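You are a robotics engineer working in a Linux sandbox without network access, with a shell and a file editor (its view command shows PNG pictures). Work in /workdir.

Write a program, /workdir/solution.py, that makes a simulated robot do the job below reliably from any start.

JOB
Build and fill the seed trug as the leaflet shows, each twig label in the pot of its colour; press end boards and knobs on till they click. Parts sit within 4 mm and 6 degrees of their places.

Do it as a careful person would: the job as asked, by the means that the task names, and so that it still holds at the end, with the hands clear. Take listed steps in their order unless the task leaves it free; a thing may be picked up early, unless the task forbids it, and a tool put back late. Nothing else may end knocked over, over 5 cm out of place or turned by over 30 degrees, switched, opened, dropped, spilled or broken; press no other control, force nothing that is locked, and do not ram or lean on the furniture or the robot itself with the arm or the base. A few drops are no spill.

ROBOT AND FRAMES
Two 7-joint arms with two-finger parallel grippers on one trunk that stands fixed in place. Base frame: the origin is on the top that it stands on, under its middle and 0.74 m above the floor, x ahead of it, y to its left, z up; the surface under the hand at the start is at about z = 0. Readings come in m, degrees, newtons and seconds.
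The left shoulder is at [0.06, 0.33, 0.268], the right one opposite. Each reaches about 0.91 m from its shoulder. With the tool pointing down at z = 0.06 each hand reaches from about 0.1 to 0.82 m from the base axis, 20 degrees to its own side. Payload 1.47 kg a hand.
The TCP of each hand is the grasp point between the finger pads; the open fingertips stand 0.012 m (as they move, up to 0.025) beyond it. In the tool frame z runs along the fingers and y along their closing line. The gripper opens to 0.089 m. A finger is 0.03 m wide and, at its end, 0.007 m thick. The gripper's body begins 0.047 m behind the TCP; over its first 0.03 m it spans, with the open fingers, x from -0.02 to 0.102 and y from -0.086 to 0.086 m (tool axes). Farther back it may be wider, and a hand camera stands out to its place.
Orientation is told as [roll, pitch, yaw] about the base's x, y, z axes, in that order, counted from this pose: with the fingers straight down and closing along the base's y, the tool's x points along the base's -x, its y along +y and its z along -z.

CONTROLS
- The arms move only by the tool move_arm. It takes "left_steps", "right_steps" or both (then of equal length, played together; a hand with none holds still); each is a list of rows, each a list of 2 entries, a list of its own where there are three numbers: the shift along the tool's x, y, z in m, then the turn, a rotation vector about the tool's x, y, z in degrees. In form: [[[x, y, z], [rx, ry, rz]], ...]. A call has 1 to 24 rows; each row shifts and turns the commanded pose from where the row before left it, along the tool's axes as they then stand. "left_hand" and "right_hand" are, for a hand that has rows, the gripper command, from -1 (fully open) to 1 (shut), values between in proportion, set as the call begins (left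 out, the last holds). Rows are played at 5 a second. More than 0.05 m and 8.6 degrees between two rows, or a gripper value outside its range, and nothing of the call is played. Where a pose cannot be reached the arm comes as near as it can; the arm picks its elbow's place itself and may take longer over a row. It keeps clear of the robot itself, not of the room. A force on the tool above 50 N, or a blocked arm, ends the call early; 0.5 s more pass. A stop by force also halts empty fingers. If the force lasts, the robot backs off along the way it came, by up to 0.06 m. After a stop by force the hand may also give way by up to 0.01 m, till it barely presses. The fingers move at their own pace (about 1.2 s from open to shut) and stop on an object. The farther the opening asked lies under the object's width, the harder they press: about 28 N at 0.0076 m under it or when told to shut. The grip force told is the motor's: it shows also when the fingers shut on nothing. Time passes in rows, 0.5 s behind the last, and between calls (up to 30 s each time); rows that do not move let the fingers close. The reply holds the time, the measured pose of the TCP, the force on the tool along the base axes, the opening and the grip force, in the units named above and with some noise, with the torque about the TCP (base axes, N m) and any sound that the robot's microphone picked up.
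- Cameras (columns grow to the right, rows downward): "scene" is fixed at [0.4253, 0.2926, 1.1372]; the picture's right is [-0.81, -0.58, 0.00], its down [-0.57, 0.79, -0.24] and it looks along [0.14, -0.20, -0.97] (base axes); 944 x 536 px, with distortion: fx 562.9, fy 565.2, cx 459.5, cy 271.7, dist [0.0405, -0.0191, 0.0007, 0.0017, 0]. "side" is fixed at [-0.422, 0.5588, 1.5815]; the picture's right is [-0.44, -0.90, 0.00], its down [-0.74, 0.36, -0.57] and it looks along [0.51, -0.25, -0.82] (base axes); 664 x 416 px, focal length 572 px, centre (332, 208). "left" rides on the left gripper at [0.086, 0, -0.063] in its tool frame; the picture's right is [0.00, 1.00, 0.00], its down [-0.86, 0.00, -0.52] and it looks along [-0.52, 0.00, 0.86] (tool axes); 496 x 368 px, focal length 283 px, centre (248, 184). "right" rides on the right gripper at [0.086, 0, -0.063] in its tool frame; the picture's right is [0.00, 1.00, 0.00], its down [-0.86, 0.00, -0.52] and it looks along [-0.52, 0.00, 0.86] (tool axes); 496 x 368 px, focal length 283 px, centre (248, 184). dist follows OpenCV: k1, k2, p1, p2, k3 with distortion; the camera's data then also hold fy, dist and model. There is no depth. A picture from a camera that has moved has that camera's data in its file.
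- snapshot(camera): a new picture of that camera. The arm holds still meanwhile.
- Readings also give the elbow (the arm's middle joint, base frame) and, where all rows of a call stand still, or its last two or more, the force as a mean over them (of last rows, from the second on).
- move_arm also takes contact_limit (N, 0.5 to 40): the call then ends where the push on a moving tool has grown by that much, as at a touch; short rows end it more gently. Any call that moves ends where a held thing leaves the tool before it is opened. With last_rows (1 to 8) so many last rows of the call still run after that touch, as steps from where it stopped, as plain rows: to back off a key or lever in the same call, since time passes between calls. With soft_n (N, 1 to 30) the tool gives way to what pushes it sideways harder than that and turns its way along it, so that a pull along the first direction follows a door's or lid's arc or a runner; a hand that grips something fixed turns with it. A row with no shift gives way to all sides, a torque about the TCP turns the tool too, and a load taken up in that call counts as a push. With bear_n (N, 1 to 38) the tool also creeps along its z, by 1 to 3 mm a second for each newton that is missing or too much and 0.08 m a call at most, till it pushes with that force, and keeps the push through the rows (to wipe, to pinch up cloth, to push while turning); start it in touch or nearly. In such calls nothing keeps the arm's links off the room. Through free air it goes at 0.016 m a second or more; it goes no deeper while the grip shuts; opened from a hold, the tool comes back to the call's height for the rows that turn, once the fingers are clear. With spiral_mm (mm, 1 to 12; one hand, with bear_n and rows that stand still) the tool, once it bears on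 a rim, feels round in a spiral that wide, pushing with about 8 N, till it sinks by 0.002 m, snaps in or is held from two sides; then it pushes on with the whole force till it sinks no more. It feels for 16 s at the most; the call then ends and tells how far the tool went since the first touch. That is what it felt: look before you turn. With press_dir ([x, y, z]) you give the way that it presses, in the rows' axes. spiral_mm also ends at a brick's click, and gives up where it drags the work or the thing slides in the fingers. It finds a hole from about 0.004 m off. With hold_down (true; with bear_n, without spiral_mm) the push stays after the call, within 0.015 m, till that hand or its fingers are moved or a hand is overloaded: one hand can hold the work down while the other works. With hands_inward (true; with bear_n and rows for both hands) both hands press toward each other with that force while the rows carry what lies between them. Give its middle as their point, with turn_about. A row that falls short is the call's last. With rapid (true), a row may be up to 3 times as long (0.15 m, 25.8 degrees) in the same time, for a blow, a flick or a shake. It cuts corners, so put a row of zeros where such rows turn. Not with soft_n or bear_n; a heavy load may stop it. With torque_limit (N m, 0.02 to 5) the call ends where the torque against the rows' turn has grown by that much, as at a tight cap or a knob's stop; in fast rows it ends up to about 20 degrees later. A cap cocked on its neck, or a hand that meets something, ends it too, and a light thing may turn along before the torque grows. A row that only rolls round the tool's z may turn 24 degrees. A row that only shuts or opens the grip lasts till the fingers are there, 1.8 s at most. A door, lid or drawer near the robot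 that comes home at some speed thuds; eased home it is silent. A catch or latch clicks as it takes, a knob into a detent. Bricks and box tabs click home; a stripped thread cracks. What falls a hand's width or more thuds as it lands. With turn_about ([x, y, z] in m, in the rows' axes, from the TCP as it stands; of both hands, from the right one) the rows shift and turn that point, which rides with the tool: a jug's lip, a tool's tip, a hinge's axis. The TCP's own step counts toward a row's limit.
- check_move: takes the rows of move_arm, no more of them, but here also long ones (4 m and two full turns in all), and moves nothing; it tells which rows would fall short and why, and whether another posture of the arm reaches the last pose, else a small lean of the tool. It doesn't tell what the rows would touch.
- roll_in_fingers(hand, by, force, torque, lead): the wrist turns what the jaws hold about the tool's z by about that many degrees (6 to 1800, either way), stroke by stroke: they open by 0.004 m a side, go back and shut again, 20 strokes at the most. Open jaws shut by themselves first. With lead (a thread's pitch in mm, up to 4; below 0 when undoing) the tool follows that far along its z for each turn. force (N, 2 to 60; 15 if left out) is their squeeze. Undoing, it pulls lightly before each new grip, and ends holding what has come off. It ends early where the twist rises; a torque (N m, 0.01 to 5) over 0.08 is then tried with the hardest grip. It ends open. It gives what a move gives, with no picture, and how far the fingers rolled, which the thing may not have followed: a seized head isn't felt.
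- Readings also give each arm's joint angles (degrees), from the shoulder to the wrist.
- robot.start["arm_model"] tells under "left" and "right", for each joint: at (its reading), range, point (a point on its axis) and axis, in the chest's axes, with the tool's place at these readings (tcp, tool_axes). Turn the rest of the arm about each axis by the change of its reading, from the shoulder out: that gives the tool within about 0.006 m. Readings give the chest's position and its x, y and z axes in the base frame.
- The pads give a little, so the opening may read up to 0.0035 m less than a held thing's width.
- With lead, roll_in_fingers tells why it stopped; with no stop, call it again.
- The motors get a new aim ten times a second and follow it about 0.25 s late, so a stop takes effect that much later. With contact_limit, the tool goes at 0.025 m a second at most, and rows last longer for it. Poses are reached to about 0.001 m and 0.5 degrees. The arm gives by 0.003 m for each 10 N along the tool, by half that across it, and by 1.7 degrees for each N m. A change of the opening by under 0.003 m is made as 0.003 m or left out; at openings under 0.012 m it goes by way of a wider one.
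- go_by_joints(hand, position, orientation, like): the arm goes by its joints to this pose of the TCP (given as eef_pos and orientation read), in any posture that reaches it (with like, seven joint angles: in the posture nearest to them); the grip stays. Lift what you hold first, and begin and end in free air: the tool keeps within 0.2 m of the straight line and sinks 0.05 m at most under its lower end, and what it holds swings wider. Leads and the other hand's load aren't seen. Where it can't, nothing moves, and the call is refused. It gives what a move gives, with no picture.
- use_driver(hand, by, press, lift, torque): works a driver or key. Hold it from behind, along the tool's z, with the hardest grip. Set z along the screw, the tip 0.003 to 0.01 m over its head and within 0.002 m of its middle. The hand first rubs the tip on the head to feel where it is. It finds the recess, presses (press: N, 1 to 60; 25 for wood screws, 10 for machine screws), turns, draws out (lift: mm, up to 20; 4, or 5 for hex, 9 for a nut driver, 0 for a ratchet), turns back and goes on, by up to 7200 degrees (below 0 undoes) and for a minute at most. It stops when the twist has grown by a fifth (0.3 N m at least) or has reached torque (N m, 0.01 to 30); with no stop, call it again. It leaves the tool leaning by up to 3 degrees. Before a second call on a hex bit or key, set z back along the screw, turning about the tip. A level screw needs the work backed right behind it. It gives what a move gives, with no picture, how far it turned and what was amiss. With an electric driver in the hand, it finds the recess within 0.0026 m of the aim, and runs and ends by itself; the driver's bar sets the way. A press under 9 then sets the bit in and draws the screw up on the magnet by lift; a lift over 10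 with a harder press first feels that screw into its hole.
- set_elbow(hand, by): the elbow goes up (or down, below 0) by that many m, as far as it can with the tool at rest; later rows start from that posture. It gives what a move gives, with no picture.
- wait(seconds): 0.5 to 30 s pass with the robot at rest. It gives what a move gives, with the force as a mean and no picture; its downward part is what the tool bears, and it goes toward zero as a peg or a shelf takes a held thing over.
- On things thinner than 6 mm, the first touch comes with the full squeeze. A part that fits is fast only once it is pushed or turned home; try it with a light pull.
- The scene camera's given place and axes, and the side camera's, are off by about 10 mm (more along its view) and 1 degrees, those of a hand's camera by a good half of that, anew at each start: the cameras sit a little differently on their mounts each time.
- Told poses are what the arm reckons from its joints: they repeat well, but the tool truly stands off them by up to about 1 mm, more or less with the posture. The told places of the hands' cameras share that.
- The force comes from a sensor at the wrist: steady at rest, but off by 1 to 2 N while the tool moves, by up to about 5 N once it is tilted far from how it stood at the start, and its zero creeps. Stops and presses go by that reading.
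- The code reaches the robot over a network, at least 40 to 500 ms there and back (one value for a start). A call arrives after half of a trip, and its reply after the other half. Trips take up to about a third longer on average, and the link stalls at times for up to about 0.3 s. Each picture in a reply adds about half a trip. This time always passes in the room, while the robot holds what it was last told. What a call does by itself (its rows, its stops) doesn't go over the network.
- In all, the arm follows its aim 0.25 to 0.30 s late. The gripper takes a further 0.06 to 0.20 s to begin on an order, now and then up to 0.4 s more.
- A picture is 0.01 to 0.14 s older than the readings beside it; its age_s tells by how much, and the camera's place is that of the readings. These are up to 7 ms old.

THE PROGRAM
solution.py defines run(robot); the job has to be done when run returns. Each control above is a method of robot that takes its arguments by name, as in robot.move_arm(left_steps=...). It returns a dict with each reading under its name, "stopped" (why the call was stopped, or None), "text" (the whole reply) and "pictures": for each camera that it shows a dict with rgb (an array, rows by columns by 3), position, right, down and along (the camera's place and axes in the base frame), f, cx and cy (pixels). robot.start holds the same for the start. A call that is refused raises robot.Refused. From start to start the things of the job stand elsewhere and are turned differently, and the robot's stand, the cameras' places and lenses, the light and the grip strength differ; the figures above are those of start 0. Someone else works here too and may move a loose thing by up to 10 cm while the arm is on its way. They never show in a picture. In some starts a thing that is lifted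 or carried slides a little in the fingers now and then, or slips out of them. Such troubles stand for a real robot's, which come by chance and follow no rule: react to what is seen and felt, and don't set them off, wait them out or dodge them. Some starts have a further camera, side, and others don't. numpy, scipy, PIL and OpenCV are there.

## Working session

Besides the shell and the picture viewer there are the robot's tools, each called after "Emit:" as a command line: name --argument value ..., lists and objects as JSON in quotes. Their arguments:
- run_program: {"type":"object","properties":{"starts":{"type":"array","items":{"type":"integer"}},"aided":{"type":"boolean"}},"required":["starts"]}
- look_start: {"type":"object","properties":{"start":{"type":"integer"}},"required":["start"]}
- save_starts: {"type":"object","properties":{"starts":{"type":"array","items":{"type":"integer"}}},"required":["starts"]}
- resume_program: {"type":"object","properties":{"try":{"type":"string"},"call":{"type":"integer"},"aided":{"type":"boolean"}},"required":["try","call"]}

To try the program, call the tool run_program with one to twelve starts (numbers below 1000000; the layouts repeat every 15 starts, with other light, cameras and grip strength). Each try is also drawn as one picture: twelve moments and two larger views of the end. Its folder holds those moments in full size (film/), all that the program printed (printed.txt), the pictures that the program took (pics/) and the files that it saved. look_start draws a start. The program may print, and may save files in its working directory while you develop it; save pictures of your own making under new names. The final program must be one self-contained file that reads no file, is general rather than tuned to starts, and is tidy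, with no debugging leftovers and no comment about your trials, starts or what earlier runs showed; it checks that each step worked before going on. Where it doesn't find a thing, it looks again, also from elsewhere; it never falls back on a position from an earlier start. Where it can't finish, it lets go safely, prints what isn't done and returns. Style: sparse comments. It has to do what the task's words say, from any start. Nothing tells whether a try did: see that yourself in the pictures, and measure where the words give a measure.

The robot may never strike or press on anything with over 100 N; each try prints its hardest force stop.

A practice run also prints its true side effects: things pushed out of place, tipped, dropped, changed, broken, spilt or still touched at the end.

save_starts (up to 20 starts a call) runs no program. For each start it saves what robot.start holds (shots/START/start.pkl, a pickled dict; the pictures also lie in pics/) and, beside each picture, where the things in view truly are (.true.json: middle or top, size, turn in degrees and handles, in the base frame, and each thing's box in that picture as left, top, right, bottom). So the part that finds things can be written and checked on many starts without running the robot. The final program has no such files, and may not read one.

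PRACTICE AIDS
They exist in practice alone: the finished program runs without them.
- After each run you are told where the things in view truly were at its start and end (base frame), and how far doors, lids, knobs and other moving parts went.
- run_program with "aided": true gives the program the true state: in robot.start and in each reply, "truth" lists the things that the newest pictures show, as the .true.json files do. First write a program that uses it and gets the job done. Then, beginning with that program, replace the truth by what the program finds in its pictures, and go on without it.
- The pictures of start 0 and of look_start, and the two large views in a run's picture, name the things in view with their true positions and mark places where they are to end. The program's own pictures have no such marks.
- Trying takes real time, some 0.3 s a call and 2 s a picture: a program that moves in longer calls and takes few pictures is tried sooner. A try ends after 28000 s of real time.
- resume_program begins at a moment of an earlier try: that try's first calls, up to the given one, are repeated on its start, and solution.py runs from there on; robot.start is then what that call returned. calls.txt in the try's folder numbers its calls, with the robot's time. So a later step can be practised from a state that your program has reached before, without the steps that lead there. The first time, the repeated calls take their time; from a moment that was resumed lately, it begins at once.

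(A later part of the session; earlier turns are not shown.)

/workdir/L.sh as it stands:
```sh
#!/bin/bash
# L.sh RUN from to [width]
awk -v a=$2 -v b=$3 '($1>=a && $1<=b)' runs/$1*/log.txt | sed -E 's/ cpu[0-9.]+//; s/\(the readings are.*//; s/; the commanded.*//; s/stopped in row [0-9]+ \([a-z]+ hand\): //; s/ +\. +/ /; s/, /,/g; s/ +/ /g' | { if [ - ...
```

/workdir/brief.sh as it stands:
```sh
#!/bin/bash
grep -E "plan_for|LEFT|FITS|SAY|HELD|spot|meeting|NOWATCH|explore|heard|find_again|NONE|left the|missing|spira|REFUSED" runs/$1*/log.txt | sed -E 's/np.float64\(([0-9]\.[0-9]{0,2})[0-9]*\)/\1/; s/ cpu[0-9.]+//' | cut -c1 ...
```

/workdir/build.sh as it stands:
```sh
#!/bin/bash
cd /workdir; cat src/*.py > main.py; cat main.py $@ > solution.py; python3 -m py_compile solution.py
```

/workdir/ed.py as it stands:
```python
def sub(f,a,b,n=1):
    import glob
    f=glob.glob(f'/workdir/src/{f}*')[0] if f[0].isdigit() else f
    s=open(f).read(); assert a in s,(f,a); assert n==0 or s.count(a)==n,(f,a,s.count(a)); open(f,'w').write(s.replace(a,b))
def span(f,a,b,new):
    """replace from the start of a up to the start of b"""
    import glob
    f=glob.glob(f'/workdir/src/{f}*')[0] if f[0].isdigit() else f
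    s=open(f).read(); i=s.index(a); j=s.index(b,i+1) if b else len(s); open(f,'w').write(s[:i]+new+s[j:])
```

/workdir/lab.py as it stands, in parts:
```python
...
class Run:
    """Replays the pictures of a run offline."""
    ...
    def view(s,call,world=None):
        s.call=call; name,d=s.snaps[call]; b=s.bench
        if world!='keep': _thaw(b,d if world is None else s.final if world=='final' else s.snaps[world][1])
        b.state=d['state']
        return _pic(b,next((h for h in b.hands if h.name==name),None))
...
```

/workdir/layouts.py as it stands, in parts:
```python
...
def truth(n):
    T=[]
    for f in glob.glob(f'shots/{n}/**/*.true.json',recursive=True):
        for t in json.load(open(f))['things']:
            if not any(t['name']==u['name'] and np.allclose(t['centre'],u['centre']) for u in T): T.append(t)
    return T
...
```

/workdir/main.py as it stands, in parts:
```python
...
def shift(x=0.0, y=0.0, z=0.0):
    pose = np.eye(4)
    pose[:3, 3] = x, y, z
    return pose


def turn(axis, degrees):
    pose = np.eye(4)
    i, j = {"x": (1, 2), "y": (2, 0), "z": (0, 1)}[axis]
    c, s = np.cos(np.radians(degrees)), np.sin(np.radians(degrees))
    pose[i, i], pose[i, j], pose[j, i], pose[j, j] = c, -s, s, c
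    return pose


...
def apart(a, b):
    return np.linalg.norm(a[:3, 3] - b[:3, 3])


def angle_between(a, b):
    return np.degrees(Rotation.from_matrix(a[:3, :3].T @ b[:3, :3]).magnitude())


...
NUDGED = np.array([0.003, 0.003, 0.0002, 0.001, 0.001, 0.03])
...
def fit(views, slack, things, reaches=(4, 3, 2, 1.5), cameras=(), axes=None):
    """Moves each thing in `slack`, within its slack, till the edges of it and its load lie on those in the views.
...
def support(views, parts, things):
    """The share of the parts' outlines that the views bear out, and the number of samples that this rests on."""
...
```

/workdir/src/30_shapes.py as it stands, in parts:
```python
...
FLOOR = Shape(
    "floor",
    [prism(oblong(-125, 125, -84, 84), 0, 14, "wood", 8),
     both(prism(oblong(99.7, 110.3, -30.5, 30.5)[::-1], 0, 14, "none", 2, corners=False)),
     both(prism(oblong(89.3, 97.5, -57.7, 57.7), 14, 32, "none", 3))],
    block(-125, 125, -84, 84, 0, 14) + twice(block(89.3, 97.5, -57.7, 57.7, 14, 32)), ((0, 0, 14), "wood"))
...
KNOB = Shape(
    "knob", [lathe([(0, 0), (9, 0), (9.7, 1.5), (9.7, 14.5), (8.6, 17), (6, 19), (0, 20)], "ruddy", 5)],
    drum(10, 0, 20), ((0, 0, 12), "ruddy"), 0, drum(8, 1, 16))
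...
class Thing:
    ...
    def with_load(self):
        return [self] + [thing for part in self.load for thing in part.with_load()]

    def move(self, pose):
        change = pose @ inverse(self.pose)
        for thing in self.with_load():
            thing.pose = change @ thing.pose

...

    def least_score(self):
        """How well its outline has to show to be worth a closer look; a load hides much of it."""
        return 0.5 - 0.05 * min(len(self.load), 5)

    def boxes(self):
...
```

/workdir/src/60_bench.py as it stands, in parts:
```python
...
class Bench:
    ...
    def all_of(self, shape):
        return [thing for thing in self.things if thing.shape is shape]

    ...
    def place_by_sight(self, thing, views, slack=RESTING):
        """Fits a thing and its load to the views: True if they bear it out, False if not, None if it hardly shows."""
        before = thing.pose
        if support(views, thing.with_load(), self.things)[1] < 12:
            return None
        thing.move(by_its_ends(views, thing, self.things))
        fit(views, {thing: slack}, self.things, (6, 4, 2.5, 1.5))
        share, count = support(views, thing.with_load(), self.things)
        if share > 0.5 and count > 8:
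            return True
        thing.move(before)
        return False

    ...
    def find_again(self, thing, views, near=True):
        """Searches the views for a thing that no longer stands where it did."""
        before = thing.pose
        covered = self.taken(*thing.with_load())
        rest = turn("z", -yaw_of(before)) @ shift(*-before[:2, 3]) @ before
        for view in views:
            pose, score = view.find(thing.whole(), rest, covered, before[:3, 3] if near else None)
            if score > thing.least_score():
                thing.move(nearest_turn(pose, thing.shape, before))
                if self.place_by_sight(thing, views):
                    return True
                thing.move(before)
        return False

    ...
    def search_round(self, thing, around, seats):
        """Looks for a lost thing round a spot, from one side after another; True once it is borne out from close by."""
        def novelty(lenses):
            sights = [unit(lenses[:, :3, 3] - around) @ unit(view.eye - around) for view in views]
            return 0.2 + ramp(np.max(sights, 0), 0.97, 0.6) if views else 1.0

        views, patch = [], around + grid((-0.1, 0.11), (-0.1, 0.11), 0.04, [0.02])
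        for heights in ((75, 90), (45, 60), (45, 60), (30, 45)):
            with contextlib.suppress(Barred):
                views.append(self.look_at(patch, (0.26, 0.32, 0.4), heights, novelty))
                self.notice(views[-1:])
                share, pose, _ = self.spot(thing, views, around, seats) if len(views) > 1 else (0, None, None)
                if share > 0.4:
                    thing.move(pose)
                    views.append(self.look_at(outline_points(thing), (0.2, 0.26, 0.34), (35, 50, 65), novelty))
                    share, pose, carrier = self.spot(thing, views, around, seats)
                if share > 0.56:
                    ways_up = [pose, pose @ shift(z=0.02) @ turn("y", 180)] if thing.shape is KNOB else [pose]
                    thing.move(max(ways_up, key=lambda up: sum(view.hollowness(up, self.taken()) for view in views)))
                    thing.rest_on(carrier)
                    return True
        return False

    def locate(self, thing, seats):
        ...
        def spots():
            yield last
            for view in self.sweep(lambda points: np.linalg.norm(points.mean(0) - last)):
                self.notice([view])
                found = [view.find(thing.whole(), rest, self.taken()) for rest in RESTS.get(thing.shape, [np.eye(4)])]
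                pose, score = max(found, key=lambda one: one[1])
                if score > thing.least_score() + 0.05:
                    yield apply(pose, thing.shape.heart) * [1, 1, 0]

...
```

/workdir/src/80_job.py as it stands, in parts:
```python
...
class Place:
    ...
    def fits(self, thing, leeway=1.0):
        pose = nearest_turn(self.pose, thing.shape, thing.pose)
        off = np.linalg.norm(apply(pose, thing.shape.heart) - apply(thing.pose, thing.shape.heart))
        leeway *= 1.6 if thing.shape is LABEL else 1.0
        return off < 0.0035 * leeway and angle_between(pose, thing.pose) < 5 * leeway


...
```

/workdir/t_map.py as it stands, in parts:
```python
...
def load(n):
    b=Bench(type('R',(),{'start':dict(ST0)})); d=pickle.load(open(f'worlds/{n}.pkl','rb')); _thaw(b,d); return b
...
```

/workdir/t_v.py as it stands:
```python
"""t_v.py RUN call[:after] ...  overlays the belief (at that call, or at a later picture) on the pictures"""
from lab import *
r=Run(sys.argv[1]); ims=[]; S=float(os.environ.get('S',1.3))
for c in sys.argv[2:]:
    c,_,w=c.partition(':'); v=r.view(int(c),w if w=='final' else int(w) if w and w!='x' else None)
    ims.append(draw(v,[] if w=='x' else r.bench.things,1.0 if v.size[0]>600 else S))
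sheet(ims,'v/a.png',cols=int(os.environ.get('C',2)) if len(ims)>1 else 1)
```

```bash
cd /workdir && python3 - <<'E'
from ed import sub
sub('80','''        return off < 0.0035 * leeway and angle_between(pose, thing.pose) < 5 * leeway
''','''        return off < 0.0035 * leeway and angle_between(pose, thing.pose) < (9 if thing.shape is KNOB else 5) * leeway
''')
E
cat mkresume.py | cut -c1-260; grep -n "_thaw\|_freeze" dev/00_log.py | cut -c1-260; cat dev/exp.py | cut -c1-200 | head -30
```

```text
"""mkresume.py RUN logcall(a picture) -> dev/resume.py ; prints the call for resume_program"""
import sys,glob,pickle,base64,zlib,re
d=glob.glob(f'/workdir/runs/{sys.argv[1]}*')[0]; c=int(sys.argv[2]); snaps,_=pickle.load(open(d+'/snaps.pkl','rb'))
c=max(k for k in snaps if k<=c); F=snaps[c][1]; ST0=pickle.load(open('/workdir/shots/0/start.pkl','rb'))
if len(sys.argv)>3:
    have=[(t[0],t[2]) for t in F['things']]; F['lost']=[]
    for t in snaps[int(sys.argv[3])][1]['things']:
        if (t[0],t[2]) in have: have.remove((t[0],t[2]))
        else: F['lost'].append(len(F['things'])); F['things'].append((*t[:3],-1,t[4])); print('lost',t[0],t[2])
F['state']['arm_model']=ST0['arm_model']
ref=sum(1 for l in open(d+'/log.txt') if 'REFUSED' in l and int(l.split()[0])<=c)
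open('/workdir/dev/resume.py','w').write('''
import base64 as _b64, zlib as _zl
_F=_pickle.loads(_zl.decompress(_b64.b64decode(%r)))
_B0=Bench.__init__
def _B1(s,r):
    r.start=dict(_F['state']); _B0(s,r); _thaw(s,_F); s.survey=lambda:None
    for h in s.hands: h.way_out=None
Bench.__init__=_B1
_prep=_Job.prepare
def _prep2(s):
    _prep(s)
    for st in s.steps:
        t=[t for t in s.bench.all_of(st.shape) if st.fits(t) and t.colour==st.colour and t.carrier]
        if t: st.thing,st.loose=t[0],False
    s.fetch_early=lambda:None
    for t in [s.bench.things[k] for k in _F.get('lost',[])]: s.bench.lose(t)
_Job.prepare=_prep2
'''%base64.b64encode(zlib.compress(pickle.dumps(F))).decode())
L=[l for l in open(d+'/log.txt') if l.split() and l.split()[0].isdigit()]; allref=sum('REFUSED' in l for l in L)
off=len(open(d+'/calls.txt').read().strip().split('\n'))-(int(L[-1].split()[0])-allref)
print(d.split('/')[-1],'call',c-ref+off,'log',c,'off',off)
62:def _freeze(bench):
67:def _thaw(bench,d):
83:    _SNAPS[Spy.calls]=(v.name,_freeze(self)); log('PIC',v.name); return v
98:    flush(); _pickle.dump(_TRUTH,open('truth.pkl','wb')); _pickle.dump((_SNAPS,_freeze(bench)),open('snaps.pkl','wb'))
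_run=run; _Job=Job; _J=[]
def Job(r):
    _J.append(_Job(r)); return _J[0]
_wrap(_Job,'prepare',lambda s,r:_pickle.dump(_freeze(s.bench),open('world.pkl','wb')))
_wrap(_Job,'inspect',lambda s,r:'done')
_wrap(Bench,'right_way_round',lambda s,r,f,v:'%s grain %.3f'%(pz(r),np.concatenate([x.grain(r,solids(s.things,f)) for x in v]).mean()))
_build=_Job.build
def _build2(s):
    try: _build(s)
    except Trouble: raise
    except Exception: print(_tb.format_exc()[-700:]); raise
_Job.build=_build2
def run(robot):
    try:
        _run(Spy(robot)); _J[0].bench.picture(); verdict()
    except Exception: print(_tb.format_exc()[-700:])
    dump(_J[0].bench)
```

```bash
cd /workdir && python3 mkresume.py 043_start118 589 576 && ./build.sh dev/00_log.py dev/exp.py dev/resume.py
```

```text
lost label green
043_start118 call 589 log 589 off 0
```

Emit:
resume_program --try "043_start118" --call 589 --aided true

```text
start 118: the program ran to its end; ended at 1900 s after 248 calls; force stops 0; side effects: none; picture: runs/044_start118/film.png
truly, at the start (base frame, m): trug floor middle [0.602, 0.011, 0.016], turned 178.0 degrees; side slat middle [0.3, -0.044, 0.029], turned -171.0 degrees; side slat middle [0.309, -0.095, 0.029], turned -171.0 degrees; pot plate middle [0.864, 0.022, 0.012], turned 169.0 degrees; red thumb pot middle [0.733, 0.185, 0.023], turned 136.0 degrees; red twig label middle [0.285, 0.038, 0.049], turned 179.0 degrees; yellow thumb pot middle [0.36, 0.104, 0.023], turned 86.0 degrees; yellow twig label middle [0.165, 0.04, 0.049], turned 179.0 degrees; blue thumb pot middle [0.433, 0.032, 0.023], turned 93.0 degrees; blue twig label middle [0.365, 0.037, 0.049], turned 179.0 degrees; purple thumb pot middle [0.392, 0.249, 0.023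], turned -86.0 degrees; purple twig label middle [0.205, 0.039, 0.049], turned 179.0 degrees; white thumb pot middle [0.497, 0.216, 0.023], turned -116.0 degrees; white twig label middle [0.245, 0.038, 0.049], turned 179.0 degrees; green thumb pot middle [0.579, 0.155, 0.023], turned 88.0 degrees; green twig label middle [0.325, 0.037, 0.049], turned 179.0 degrees
truly, at the end (base frame, m): trug floor middle [0.56, 0.003, 0.016], turned 177.0 degrees; side slat middle [0.556, -0.067, 0.033], turned 177.0 degrees; side slat middle [0.564, 0.073, 0.033], turned 177.0 degrees; pot plate middle [0.56, 0.004, 0.035], turned 177.0 degrees; red thumb pot middle [0.624, -0.034, 0.037], turned 109.0 degrees; red twig label middle [0.621, -0.036, 0.07], turned -71.0 degrees; yellow thumb pot middle [0.559, -0.032, 0.037], turned 38.0 degrees; yellow twig label middle [0.559, -0.03, 0.07], turned 68.0 degrees; blue thumb pot middle [0.493, -0.03, 0.037], turned 61.0 degrees; blue twig label middle [0.49, -0.029, 0.07], turned -95.0 degrees; purple thumb pot middle [0.629, 0.034, 0.037], turned -122.0 degrees; purple twig label middle [0.626, 0.035, 0.07], turned 163.0 degrees; white thumb pot middle [0.562, 0.039, 0.037], turned 5.0 degrees; white twig label middle [0.559, 0.038, 0.07], turned 88.0 degrees; green thumb pot middle [0.495, 0.043, 0.037], turned -3.0 degrees; green twig label middle [0.494, 0.042, 0.07], turned 66.0 degrees
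yellow pot: the yellow pot is not where it was
yellow pot: the yellow pot cannot be put in as it is held
yellow pot: the yellow pot is not where it was
The trug is built and filled.
TRUE board x0, slat x2 0.6/0, plate x1 1.0/0, b pot x6 1.8/0, label x6 3.1/6, andle x0, knob x0
real 963 s cpu 245 s
```

```bash
cd /workdir && ./brief.sh 044_start118 170 | head -50
```

```text
  6 FITS end board True [0.0 -0.0 -0.0 | -0.0 0.0 -0.0]
  6 FITS end board True [0.0 -0.0 0.0 | 0.0 -0.0 0.0]
  6 FITS slat True [0.0 0.0 0.0 | -0.0 -0.0 0.0]
  6 FITS slat True [-0.0 -0.0 0.0 | 0.0 -0.0 0.0]
  6 FITS pot plate True [0.0 0.0 0.0 | 0.0 -0.0 -0.0]
  6 FITS red pot True [-0.3 0.4 -0.0 | 0.0 -0.0 -0.0]
  6 FITS yellow pot False [2.9 -2.5 -0.0 | -0.0 0.0 -0.0]
  6 FITS blue pot True [0.4 0.3 0.0 | 0.0 0.0 -0.0]
  6 FITS purple pot True [0.9 0.8 0.0 | 0.0 0.0 -0.0]
  6 FITS white pot True [0.4 -0.6 -0.0 | 0.0 0.0 -0.0]
  6 FITS green pot True [-0.0 -0.0 0.0 | -0.0 -0.0 -0.0]
  6 FITS red label True [-0.0 0.0 -0.0 | 0.0 -0.0 0.0]
  6 FITS yellow label True [0.0 0.0 0.0 | 0.0 -0.0 0.0]
  6 FITS blue label True [0.0 -0.0 -0.0 | 0.0 0.0 0.0]
  6 FITS purple label True [-0.0 0.0 -0.0 | -0.0 0.0 0.0]
  6 FITS white label True [-0.0 0.0 0.0 | -0.0 -0.0 0.0]
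  9 find_again floor False (602.0 10.8 -0.0 y178.2 l0.0)
  9 find_again slat rack False (305.9 -67.5 -0.5 y9.7 l0.0)
  9 find_again label holder False (266.5 39.8 -0.4 y0.8 l0.2)
 13 spot green label n2 0.69 (325.0 35.3 4.5 y-0.8 l0.2) label holder
 16 spot green label n3 0.73 (324.9 35.7 4.5 y-0.8 l0.2) label holder
 20 find_again label holder False (265.6 38.6 -0.5 y-0.7 l0.2)
 23 find_again slat rack False (305.3 -70.9 -0.5 y9.5 l0.0)
 23 spot floor n2 0.54 (560.3 2.3 0.1 y176.9 l0.1) None
 25 spot floor n3 0.54 (560.3 2.9 0.0 y176.8 l0.1) None
 28 find_again handle True (904.5 -139.9 -0.2 y166.6 l0.0)
 28 spot floor n4 0.55 (560.2 3.1 -0.0 y176.8 l0.1) None
 31 spot floor n5 0.55 (560.0 3.2 -0.1 y176.8 l0.1) None
 33 find_again end rack False (596.2 -147.3 -0.2 y-1.1 l0.1)
 33 find_again knob False (481.1 -154.1 0.0 y0.7 l0.0)
 33 spot floor n6 0.57 (560.1 3.0 -0.0 y176.8 l0.1) None
 35 spot floor n7 0.56 (560.2 2.9 0.0 y176.9 l0.1) None
 35 FITS yellow pot False [2.9 -2.5 -0.0 | -0.0 0.0 -0.0]
 35 plan_for yellow pot right tilt 10 cost 3.5 (561.2 -29.5 13.9 y80.6 l0.1) 
 49 spot yellow pot n2 0.70 (562.7 -31.8 14.8 y27.2 l6.3) None
 55 spot yellow pot n3 0.71 (562.2 -31.4 14.0 y59.5 l6.3) None
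 55 FITS yellow pot False [1.0 -3.3 0.1 | -6.3 0.3 -0.0]
 55 plan_for yellow pot right tilt 0 cost 3.5 (562.2 -31.4 14.0 y80.6 l6.3) 
 65 HELD yellow pot slide [1.4 -0.3 -0.5 | -0.1 -1.8 -0.0] sup [[0.54, 41.0]]
 70 HELD yellow pot slide [1.8 -0.5 -0.6 | 0.1 -5.6 0.0] sup [[1.0, 31.0], [0.48, 42.0]]
 73 HELD yellow pot slide [1.1 -0.2 -0.7 | 0.0 -6.4 0.0] sup [[0.64, 33.0], [0.48, 40.0]]
 75 insert LEFT [0.4 -0.0 -1.4 | -0.1 0.3 -0.0]
 79 FITS yellow pot True [-1.7 -1.5 -0.2 | -1.5 1.5 0.0]
 79 plan_for yellow pot left tilt 0 cost 2.6 (525.0 205.0 -0.0 y-124.6 l0.0) 
 85 find_again yellow pot True (522.3 209.2 -0.0 y-125.8 l0.0)
 90 spot yellow pot n2 0.67 (525.0 206.9 1.2 y-154.7 l4.4) None
 97 spot yellow pot n3 0.72 (524.6 207.5 0.2 y122.9 l3.5) None
 97 plan_for yellow pot left tilt 0 cost 2.6 (524.6 207.5 0.2 y-125.8 l3.5) 
107 HELD yellow pot slide [-1.8 -0.3 0.3 | -0.2 3.9 -0.0] sup [[0.91, 43.0]]
117 HELD yellow pot slide [-1.4 0.2 0.0 | 0.2 4.2 -0.0] sup [[0.9, 42.0], [0.91, 43.0]] carrier [-0.1 0.1 0.1 | -0.0 -0.0 -0.3] [[0.63, 533.0], [0.46, 438.0]]
```

```bash
cd /workdir && ./build.sh dev/00_log.py dev/exp.py >/dev/null; cat > t_sup.py <<'E'
from lab import *
import sys
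rng=np.random.default_rng(1)
R=[];W=[]
for name in sys.argv[1:]:
    r=Run(name)
    for c in [c for c in r.calls if c>150 and not (name.endswith('118') and c>583)][::6]:
        v=r.view(c); b=r.bench
        if not b.all_of(FLOOR): continue
        f=b.all_of(FLOOR)[0]
        if len(f.load)<4 or support([v],f.with_load(),b.things)[1]<12: continue
        true=f.pose
        fit([v],{f:NUDGED},b.things,(6,4,2.5,1.5)); s=support([v],f.with_load(),b.things); R.append((*s,len(f.with_load())))
        a=rng.uniform(0,6.28); d=rng.uniform(0.012,0.08)
        f.move(shift(d*np.cos(a),d*np.sin(a))@true@turn('z',rng.uniform(-6,6)))
        fit([v],{f:NUDGED},b.things,(6,4,2.5,1.5)); s=support([v],f.with_load(),b.things)
        if apart(f.pose,true)>0.006: W.append((*s,1000*apart(f.pose,true)))
R,W=np.array(R),np.array(W)
print('right',len(R),np.percentile(R[:,0],[0,2,5,10,50]).round(2),[tuple(x.round(2)) for x in R[np.argsort(R[:,0])[:5]]])
print('wrong',len(W),np.percentile(W[:,0],[50,90,95,98,100]).round(2),[tuple(x.round(2)) for x in W[np.argsort(-W[:,0])[:6]]])
E
(python3 t_sup.py 043_start118 043_start119 043_start107 043_start109 > v/o1.txt & python3 t_sup.py 043_start112 043_start113 043_start115 043_start117 > v/o2.txt; wait); cat v/o1.txt v/o2.txt | sed 's/np.float64//g'
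```

```text
right 87 [0.57 0.67 0.69 0.7  0.8 ] [((0.57), (457.0), (15.0)), ((0.64), (349.0), (13.0)), ((0.68), (374.0), (15.0)), ((0.69), (264.0), (14.0)), ((0.69), (697.0), (17.0))]
wrong 87 [0.1  0.22 0.24 0.34 0.55] [((0.55), (298.0), (9.26)), ((0.36), (28.0), (21.63)), ((0.34), (163.0), (63.61)), ((0.25), (493.0), (16.29)), ((0.24), (319.0), (74.17)), ((0.24), (125.0), (47.5))]
right 89 [0.62 0.64 0.67 0.68 0.81] [((0.62), (252.0), (10.0)), ((0.64), (25.0), (19.0)), ((0.64), (556.0), (16.0)), ((0.66), (586.0), (16.0)), ((0.67), (606.0), (17.0))]
wrong 89 [0.08 0.18 0.2  0.26 0.51] [((0.51), (255.0), (21.58)), ((0.37), (91.0), (22.13)), ((0.22), (192.0), (18.39)), ((0.21), (548.0), (16.53)), ((0.2), (205.0), (48.05)), ((0.2), (262.0), (25.52))]
```

```bash
cd /workdir && ./L.sh 044_start118 14 36 100 | grep PIC | tr '\n' ' '; C=2 S=1.9 python3 t_v.py 044_start118 35:49 116
```

```text
 16 PIC left  20 PIC left  23 PIC left  25 PIC right  28 PIC right  31 PIC right  33 PIC left  35 PIC left 
```

View /workdir/v/a.png

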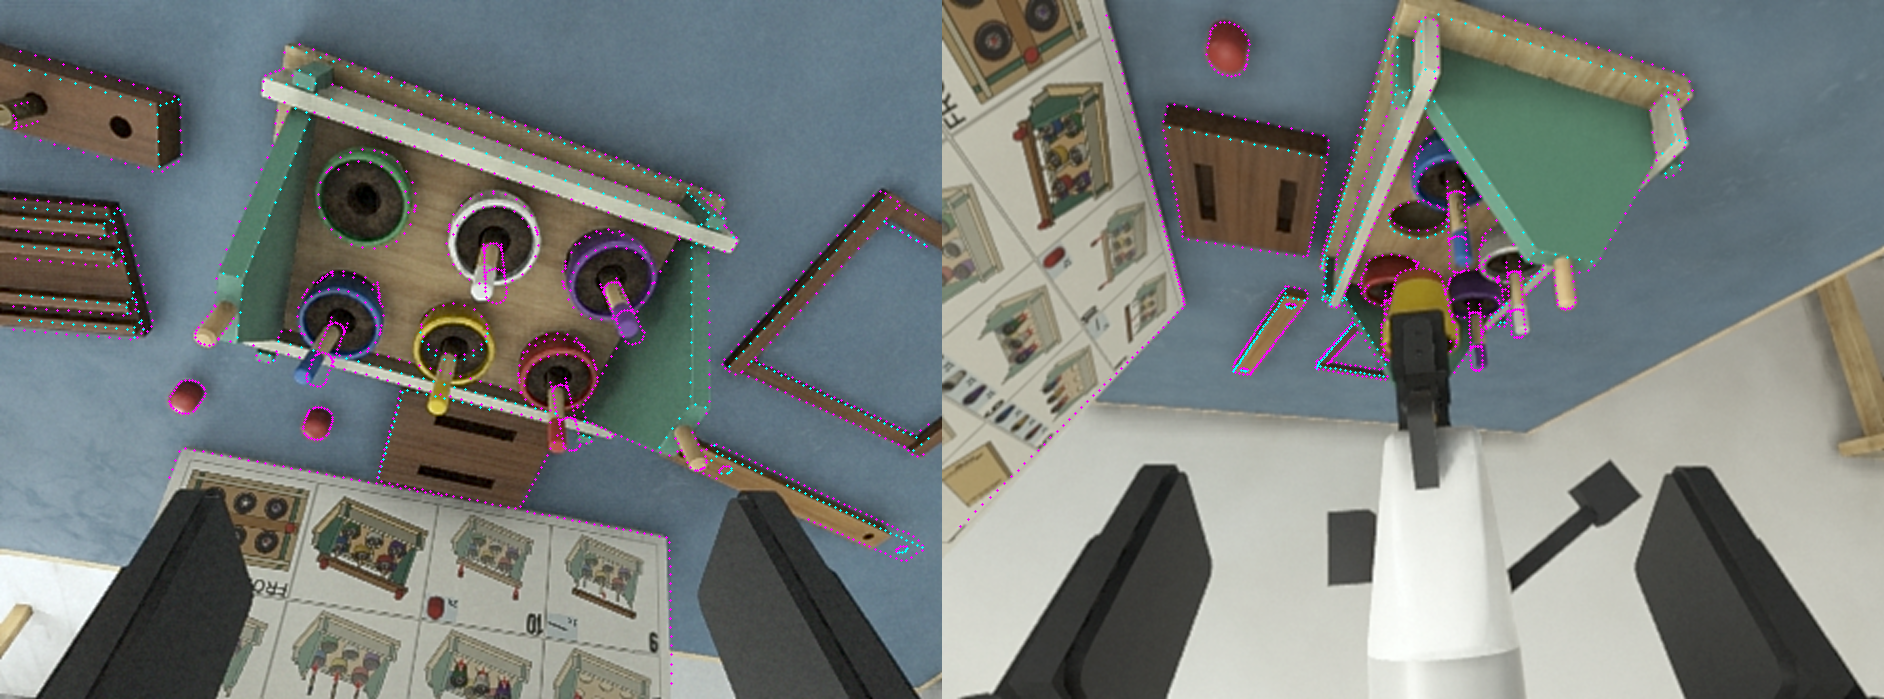

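```bash
cd /workdir && python3 - <<'E'
from ed import sub
sub('30','''    def least_score(self):
        """How well its outline has to show to be worth a closer look; a load hides much of it."""
        return 0.5 - 0.05 * min(len(self.load), 5)
''','''    def clarity(self):
        """How well it can be expected to show: the filled trug hides its own edges, and its load shifts in it."""
        return 0.8 if self.shape is FLOOR and len(self.load) > 4 else 1.0
''')
sub('60','''score > thing.least_score():''','''score > 0.5 * thing.clarity():''')
sub('60','''score > thing.least_score() + 0.05:''','''score > 0.55 * thing.clarity():''')
sub('60','''if share > 0.5 and count > 8:''','''if share > 0.5 * thing.clarity() and count > 8:''')
sub('60','''                if share > 0.56:''','''                if share > 0.56 * thing.clarity():''')
E
grep -n "def verdict" -A16 dev/00_log.py | cut -c1-260; grep -n "_TRUTH\[" dev/00_log.py | cut -c1-300; grep -h "^TRUE" runs/04*/printed.txt | grep -o "label x6 [0-9./]*" | awk '{print $3}' | tr '\n' ' '; python3 - <<'E'
import pickle
t=pickle.load(open('/workdir/runs/044_start118/truth.pkl','rb'))
for c in (sorted(t)[0],sorted(t)[-1]): print([o for o in t[c] if 'label' in o[0]])
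E
```

```text
25:def verdict():
26-    L=offsets()
27-    if not L: return
28-    o=[]
29-    for key in ('end board','slat','plate','thumb pot','label','handle','knob'):
30-        V=[v for (k,_),v in L.items() if k==key]
31-        o.append('%s x%d'%(key[-5:].strip(),len(V))+(' %.1f/%.0f'%(max(np.linalg.norm(v[2]) for v in V),max(v[3] or 0 for v in V)) if V else ''))
32-    print('TRUE',', '.join(o))
33-def log(*a):
34-    _LOG.append('%3d %s'%(Spy.calls,' '.join(map(str,a))))
35-    if len(_LOG)%20==0: flush()
36-def flush(): open('log.txt','w').write('\n'.join(_LOG)+'\n')
37-class Spy:
38-    calls=0; pics=[]
39-    def __init__(s,r): s.r=r; s.start=r.start; s.Refused=r.Refused
40-    def __getattr__(s,m):
41-        def f(**k):
15:        fl=next((t for t in _TRUTH[c] if t[0]=='trug floor'),fl)
18:        for n,p,yaw,tilt in _TRUTH[c]:
47:                _TRUTH[Spy.calls]=[(t['name'],t.get('centre') or t.get('top'),t.get('yaw'),t.get('tilt')) for t in T]; return o
2.0/4 2.7/4 3.2/0 1.7/0 4.1/0 3.7/3 14.9/20 3.0/3 2.3/4 2.0/3 1.9/3 2.5/0 1.6/3 1.5/0 3.6/0 1.8/0 1.4/0 1.7/0 2.8/4 3.1/6 [('red twig label', [0.621, -0.036, 0.07], -71.0, 6), ('yellow twig label', [0.555, -0.03, 0.07], 65.0, 6), ('blue twig label', [0.49, -0.029, 0.07], -95.0, 6), ('purple twig label', [0.626, 0.035, 0.07], 163.0, 5), ('white twig label', [0.559, 0.038, 0.07], 88.0, 6), ('green twig label', [0.325, 0.036, 0.049], 170.0, 0)]
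[('red twig label', [0.621, -0.036, 0.07], -71.0, 6), ('yellow twig label', [0.559, -0.03, 0.07], 68.0, 4), ('blue twig label', [0.49, -0.029, 0.07], -95.0, 6), ('purple twig label', [0.626, 0.035, 0.07], 163.0, 5), ('white twig label', [0.559, 0.038, 0.07], 88.0, 6), ('green twig label', [0.494, 0.042, 0.07], 66.0, 0)]
```

```bash
cd /workdir && grep -H "14.9/20" runs/04*/printed.txt; d=$(dirname $(grep -l "14.9/20" runs/04*/printed.txt)); cut -c1-160 $d/printed.txt | head -20; ./build.sh dev/00_log.py dev/exp.py; python3 -m pyflakes main.py 2>/dev/null | head
```

```text
runs/042_start109/printed.txt:TRUE board x0, slat x2 1.5/0, plate x1 1.0/0, b pot x6 5.9/13, label x6 14.9/20, andle x0, knob x0
blue pot: the blue pot is not where it was
handle: the handle does not sit right
handle: the handle is not where it was
handle: the handle is not where it was
handle: the handle is not where it was
handle: no way to take the handle
handle: no way to take the handle
handle: no way to take the handle
Stopped: gave up on the handle.
Not done: handle, knob, knob.
TRUE board x0, slat x2 1.5/0, plate x1 1.0/0, b pot x6 5.9/13, label x6 14.9/20, andle x0, knob x0
real 2613 s cpu 1220 s
```

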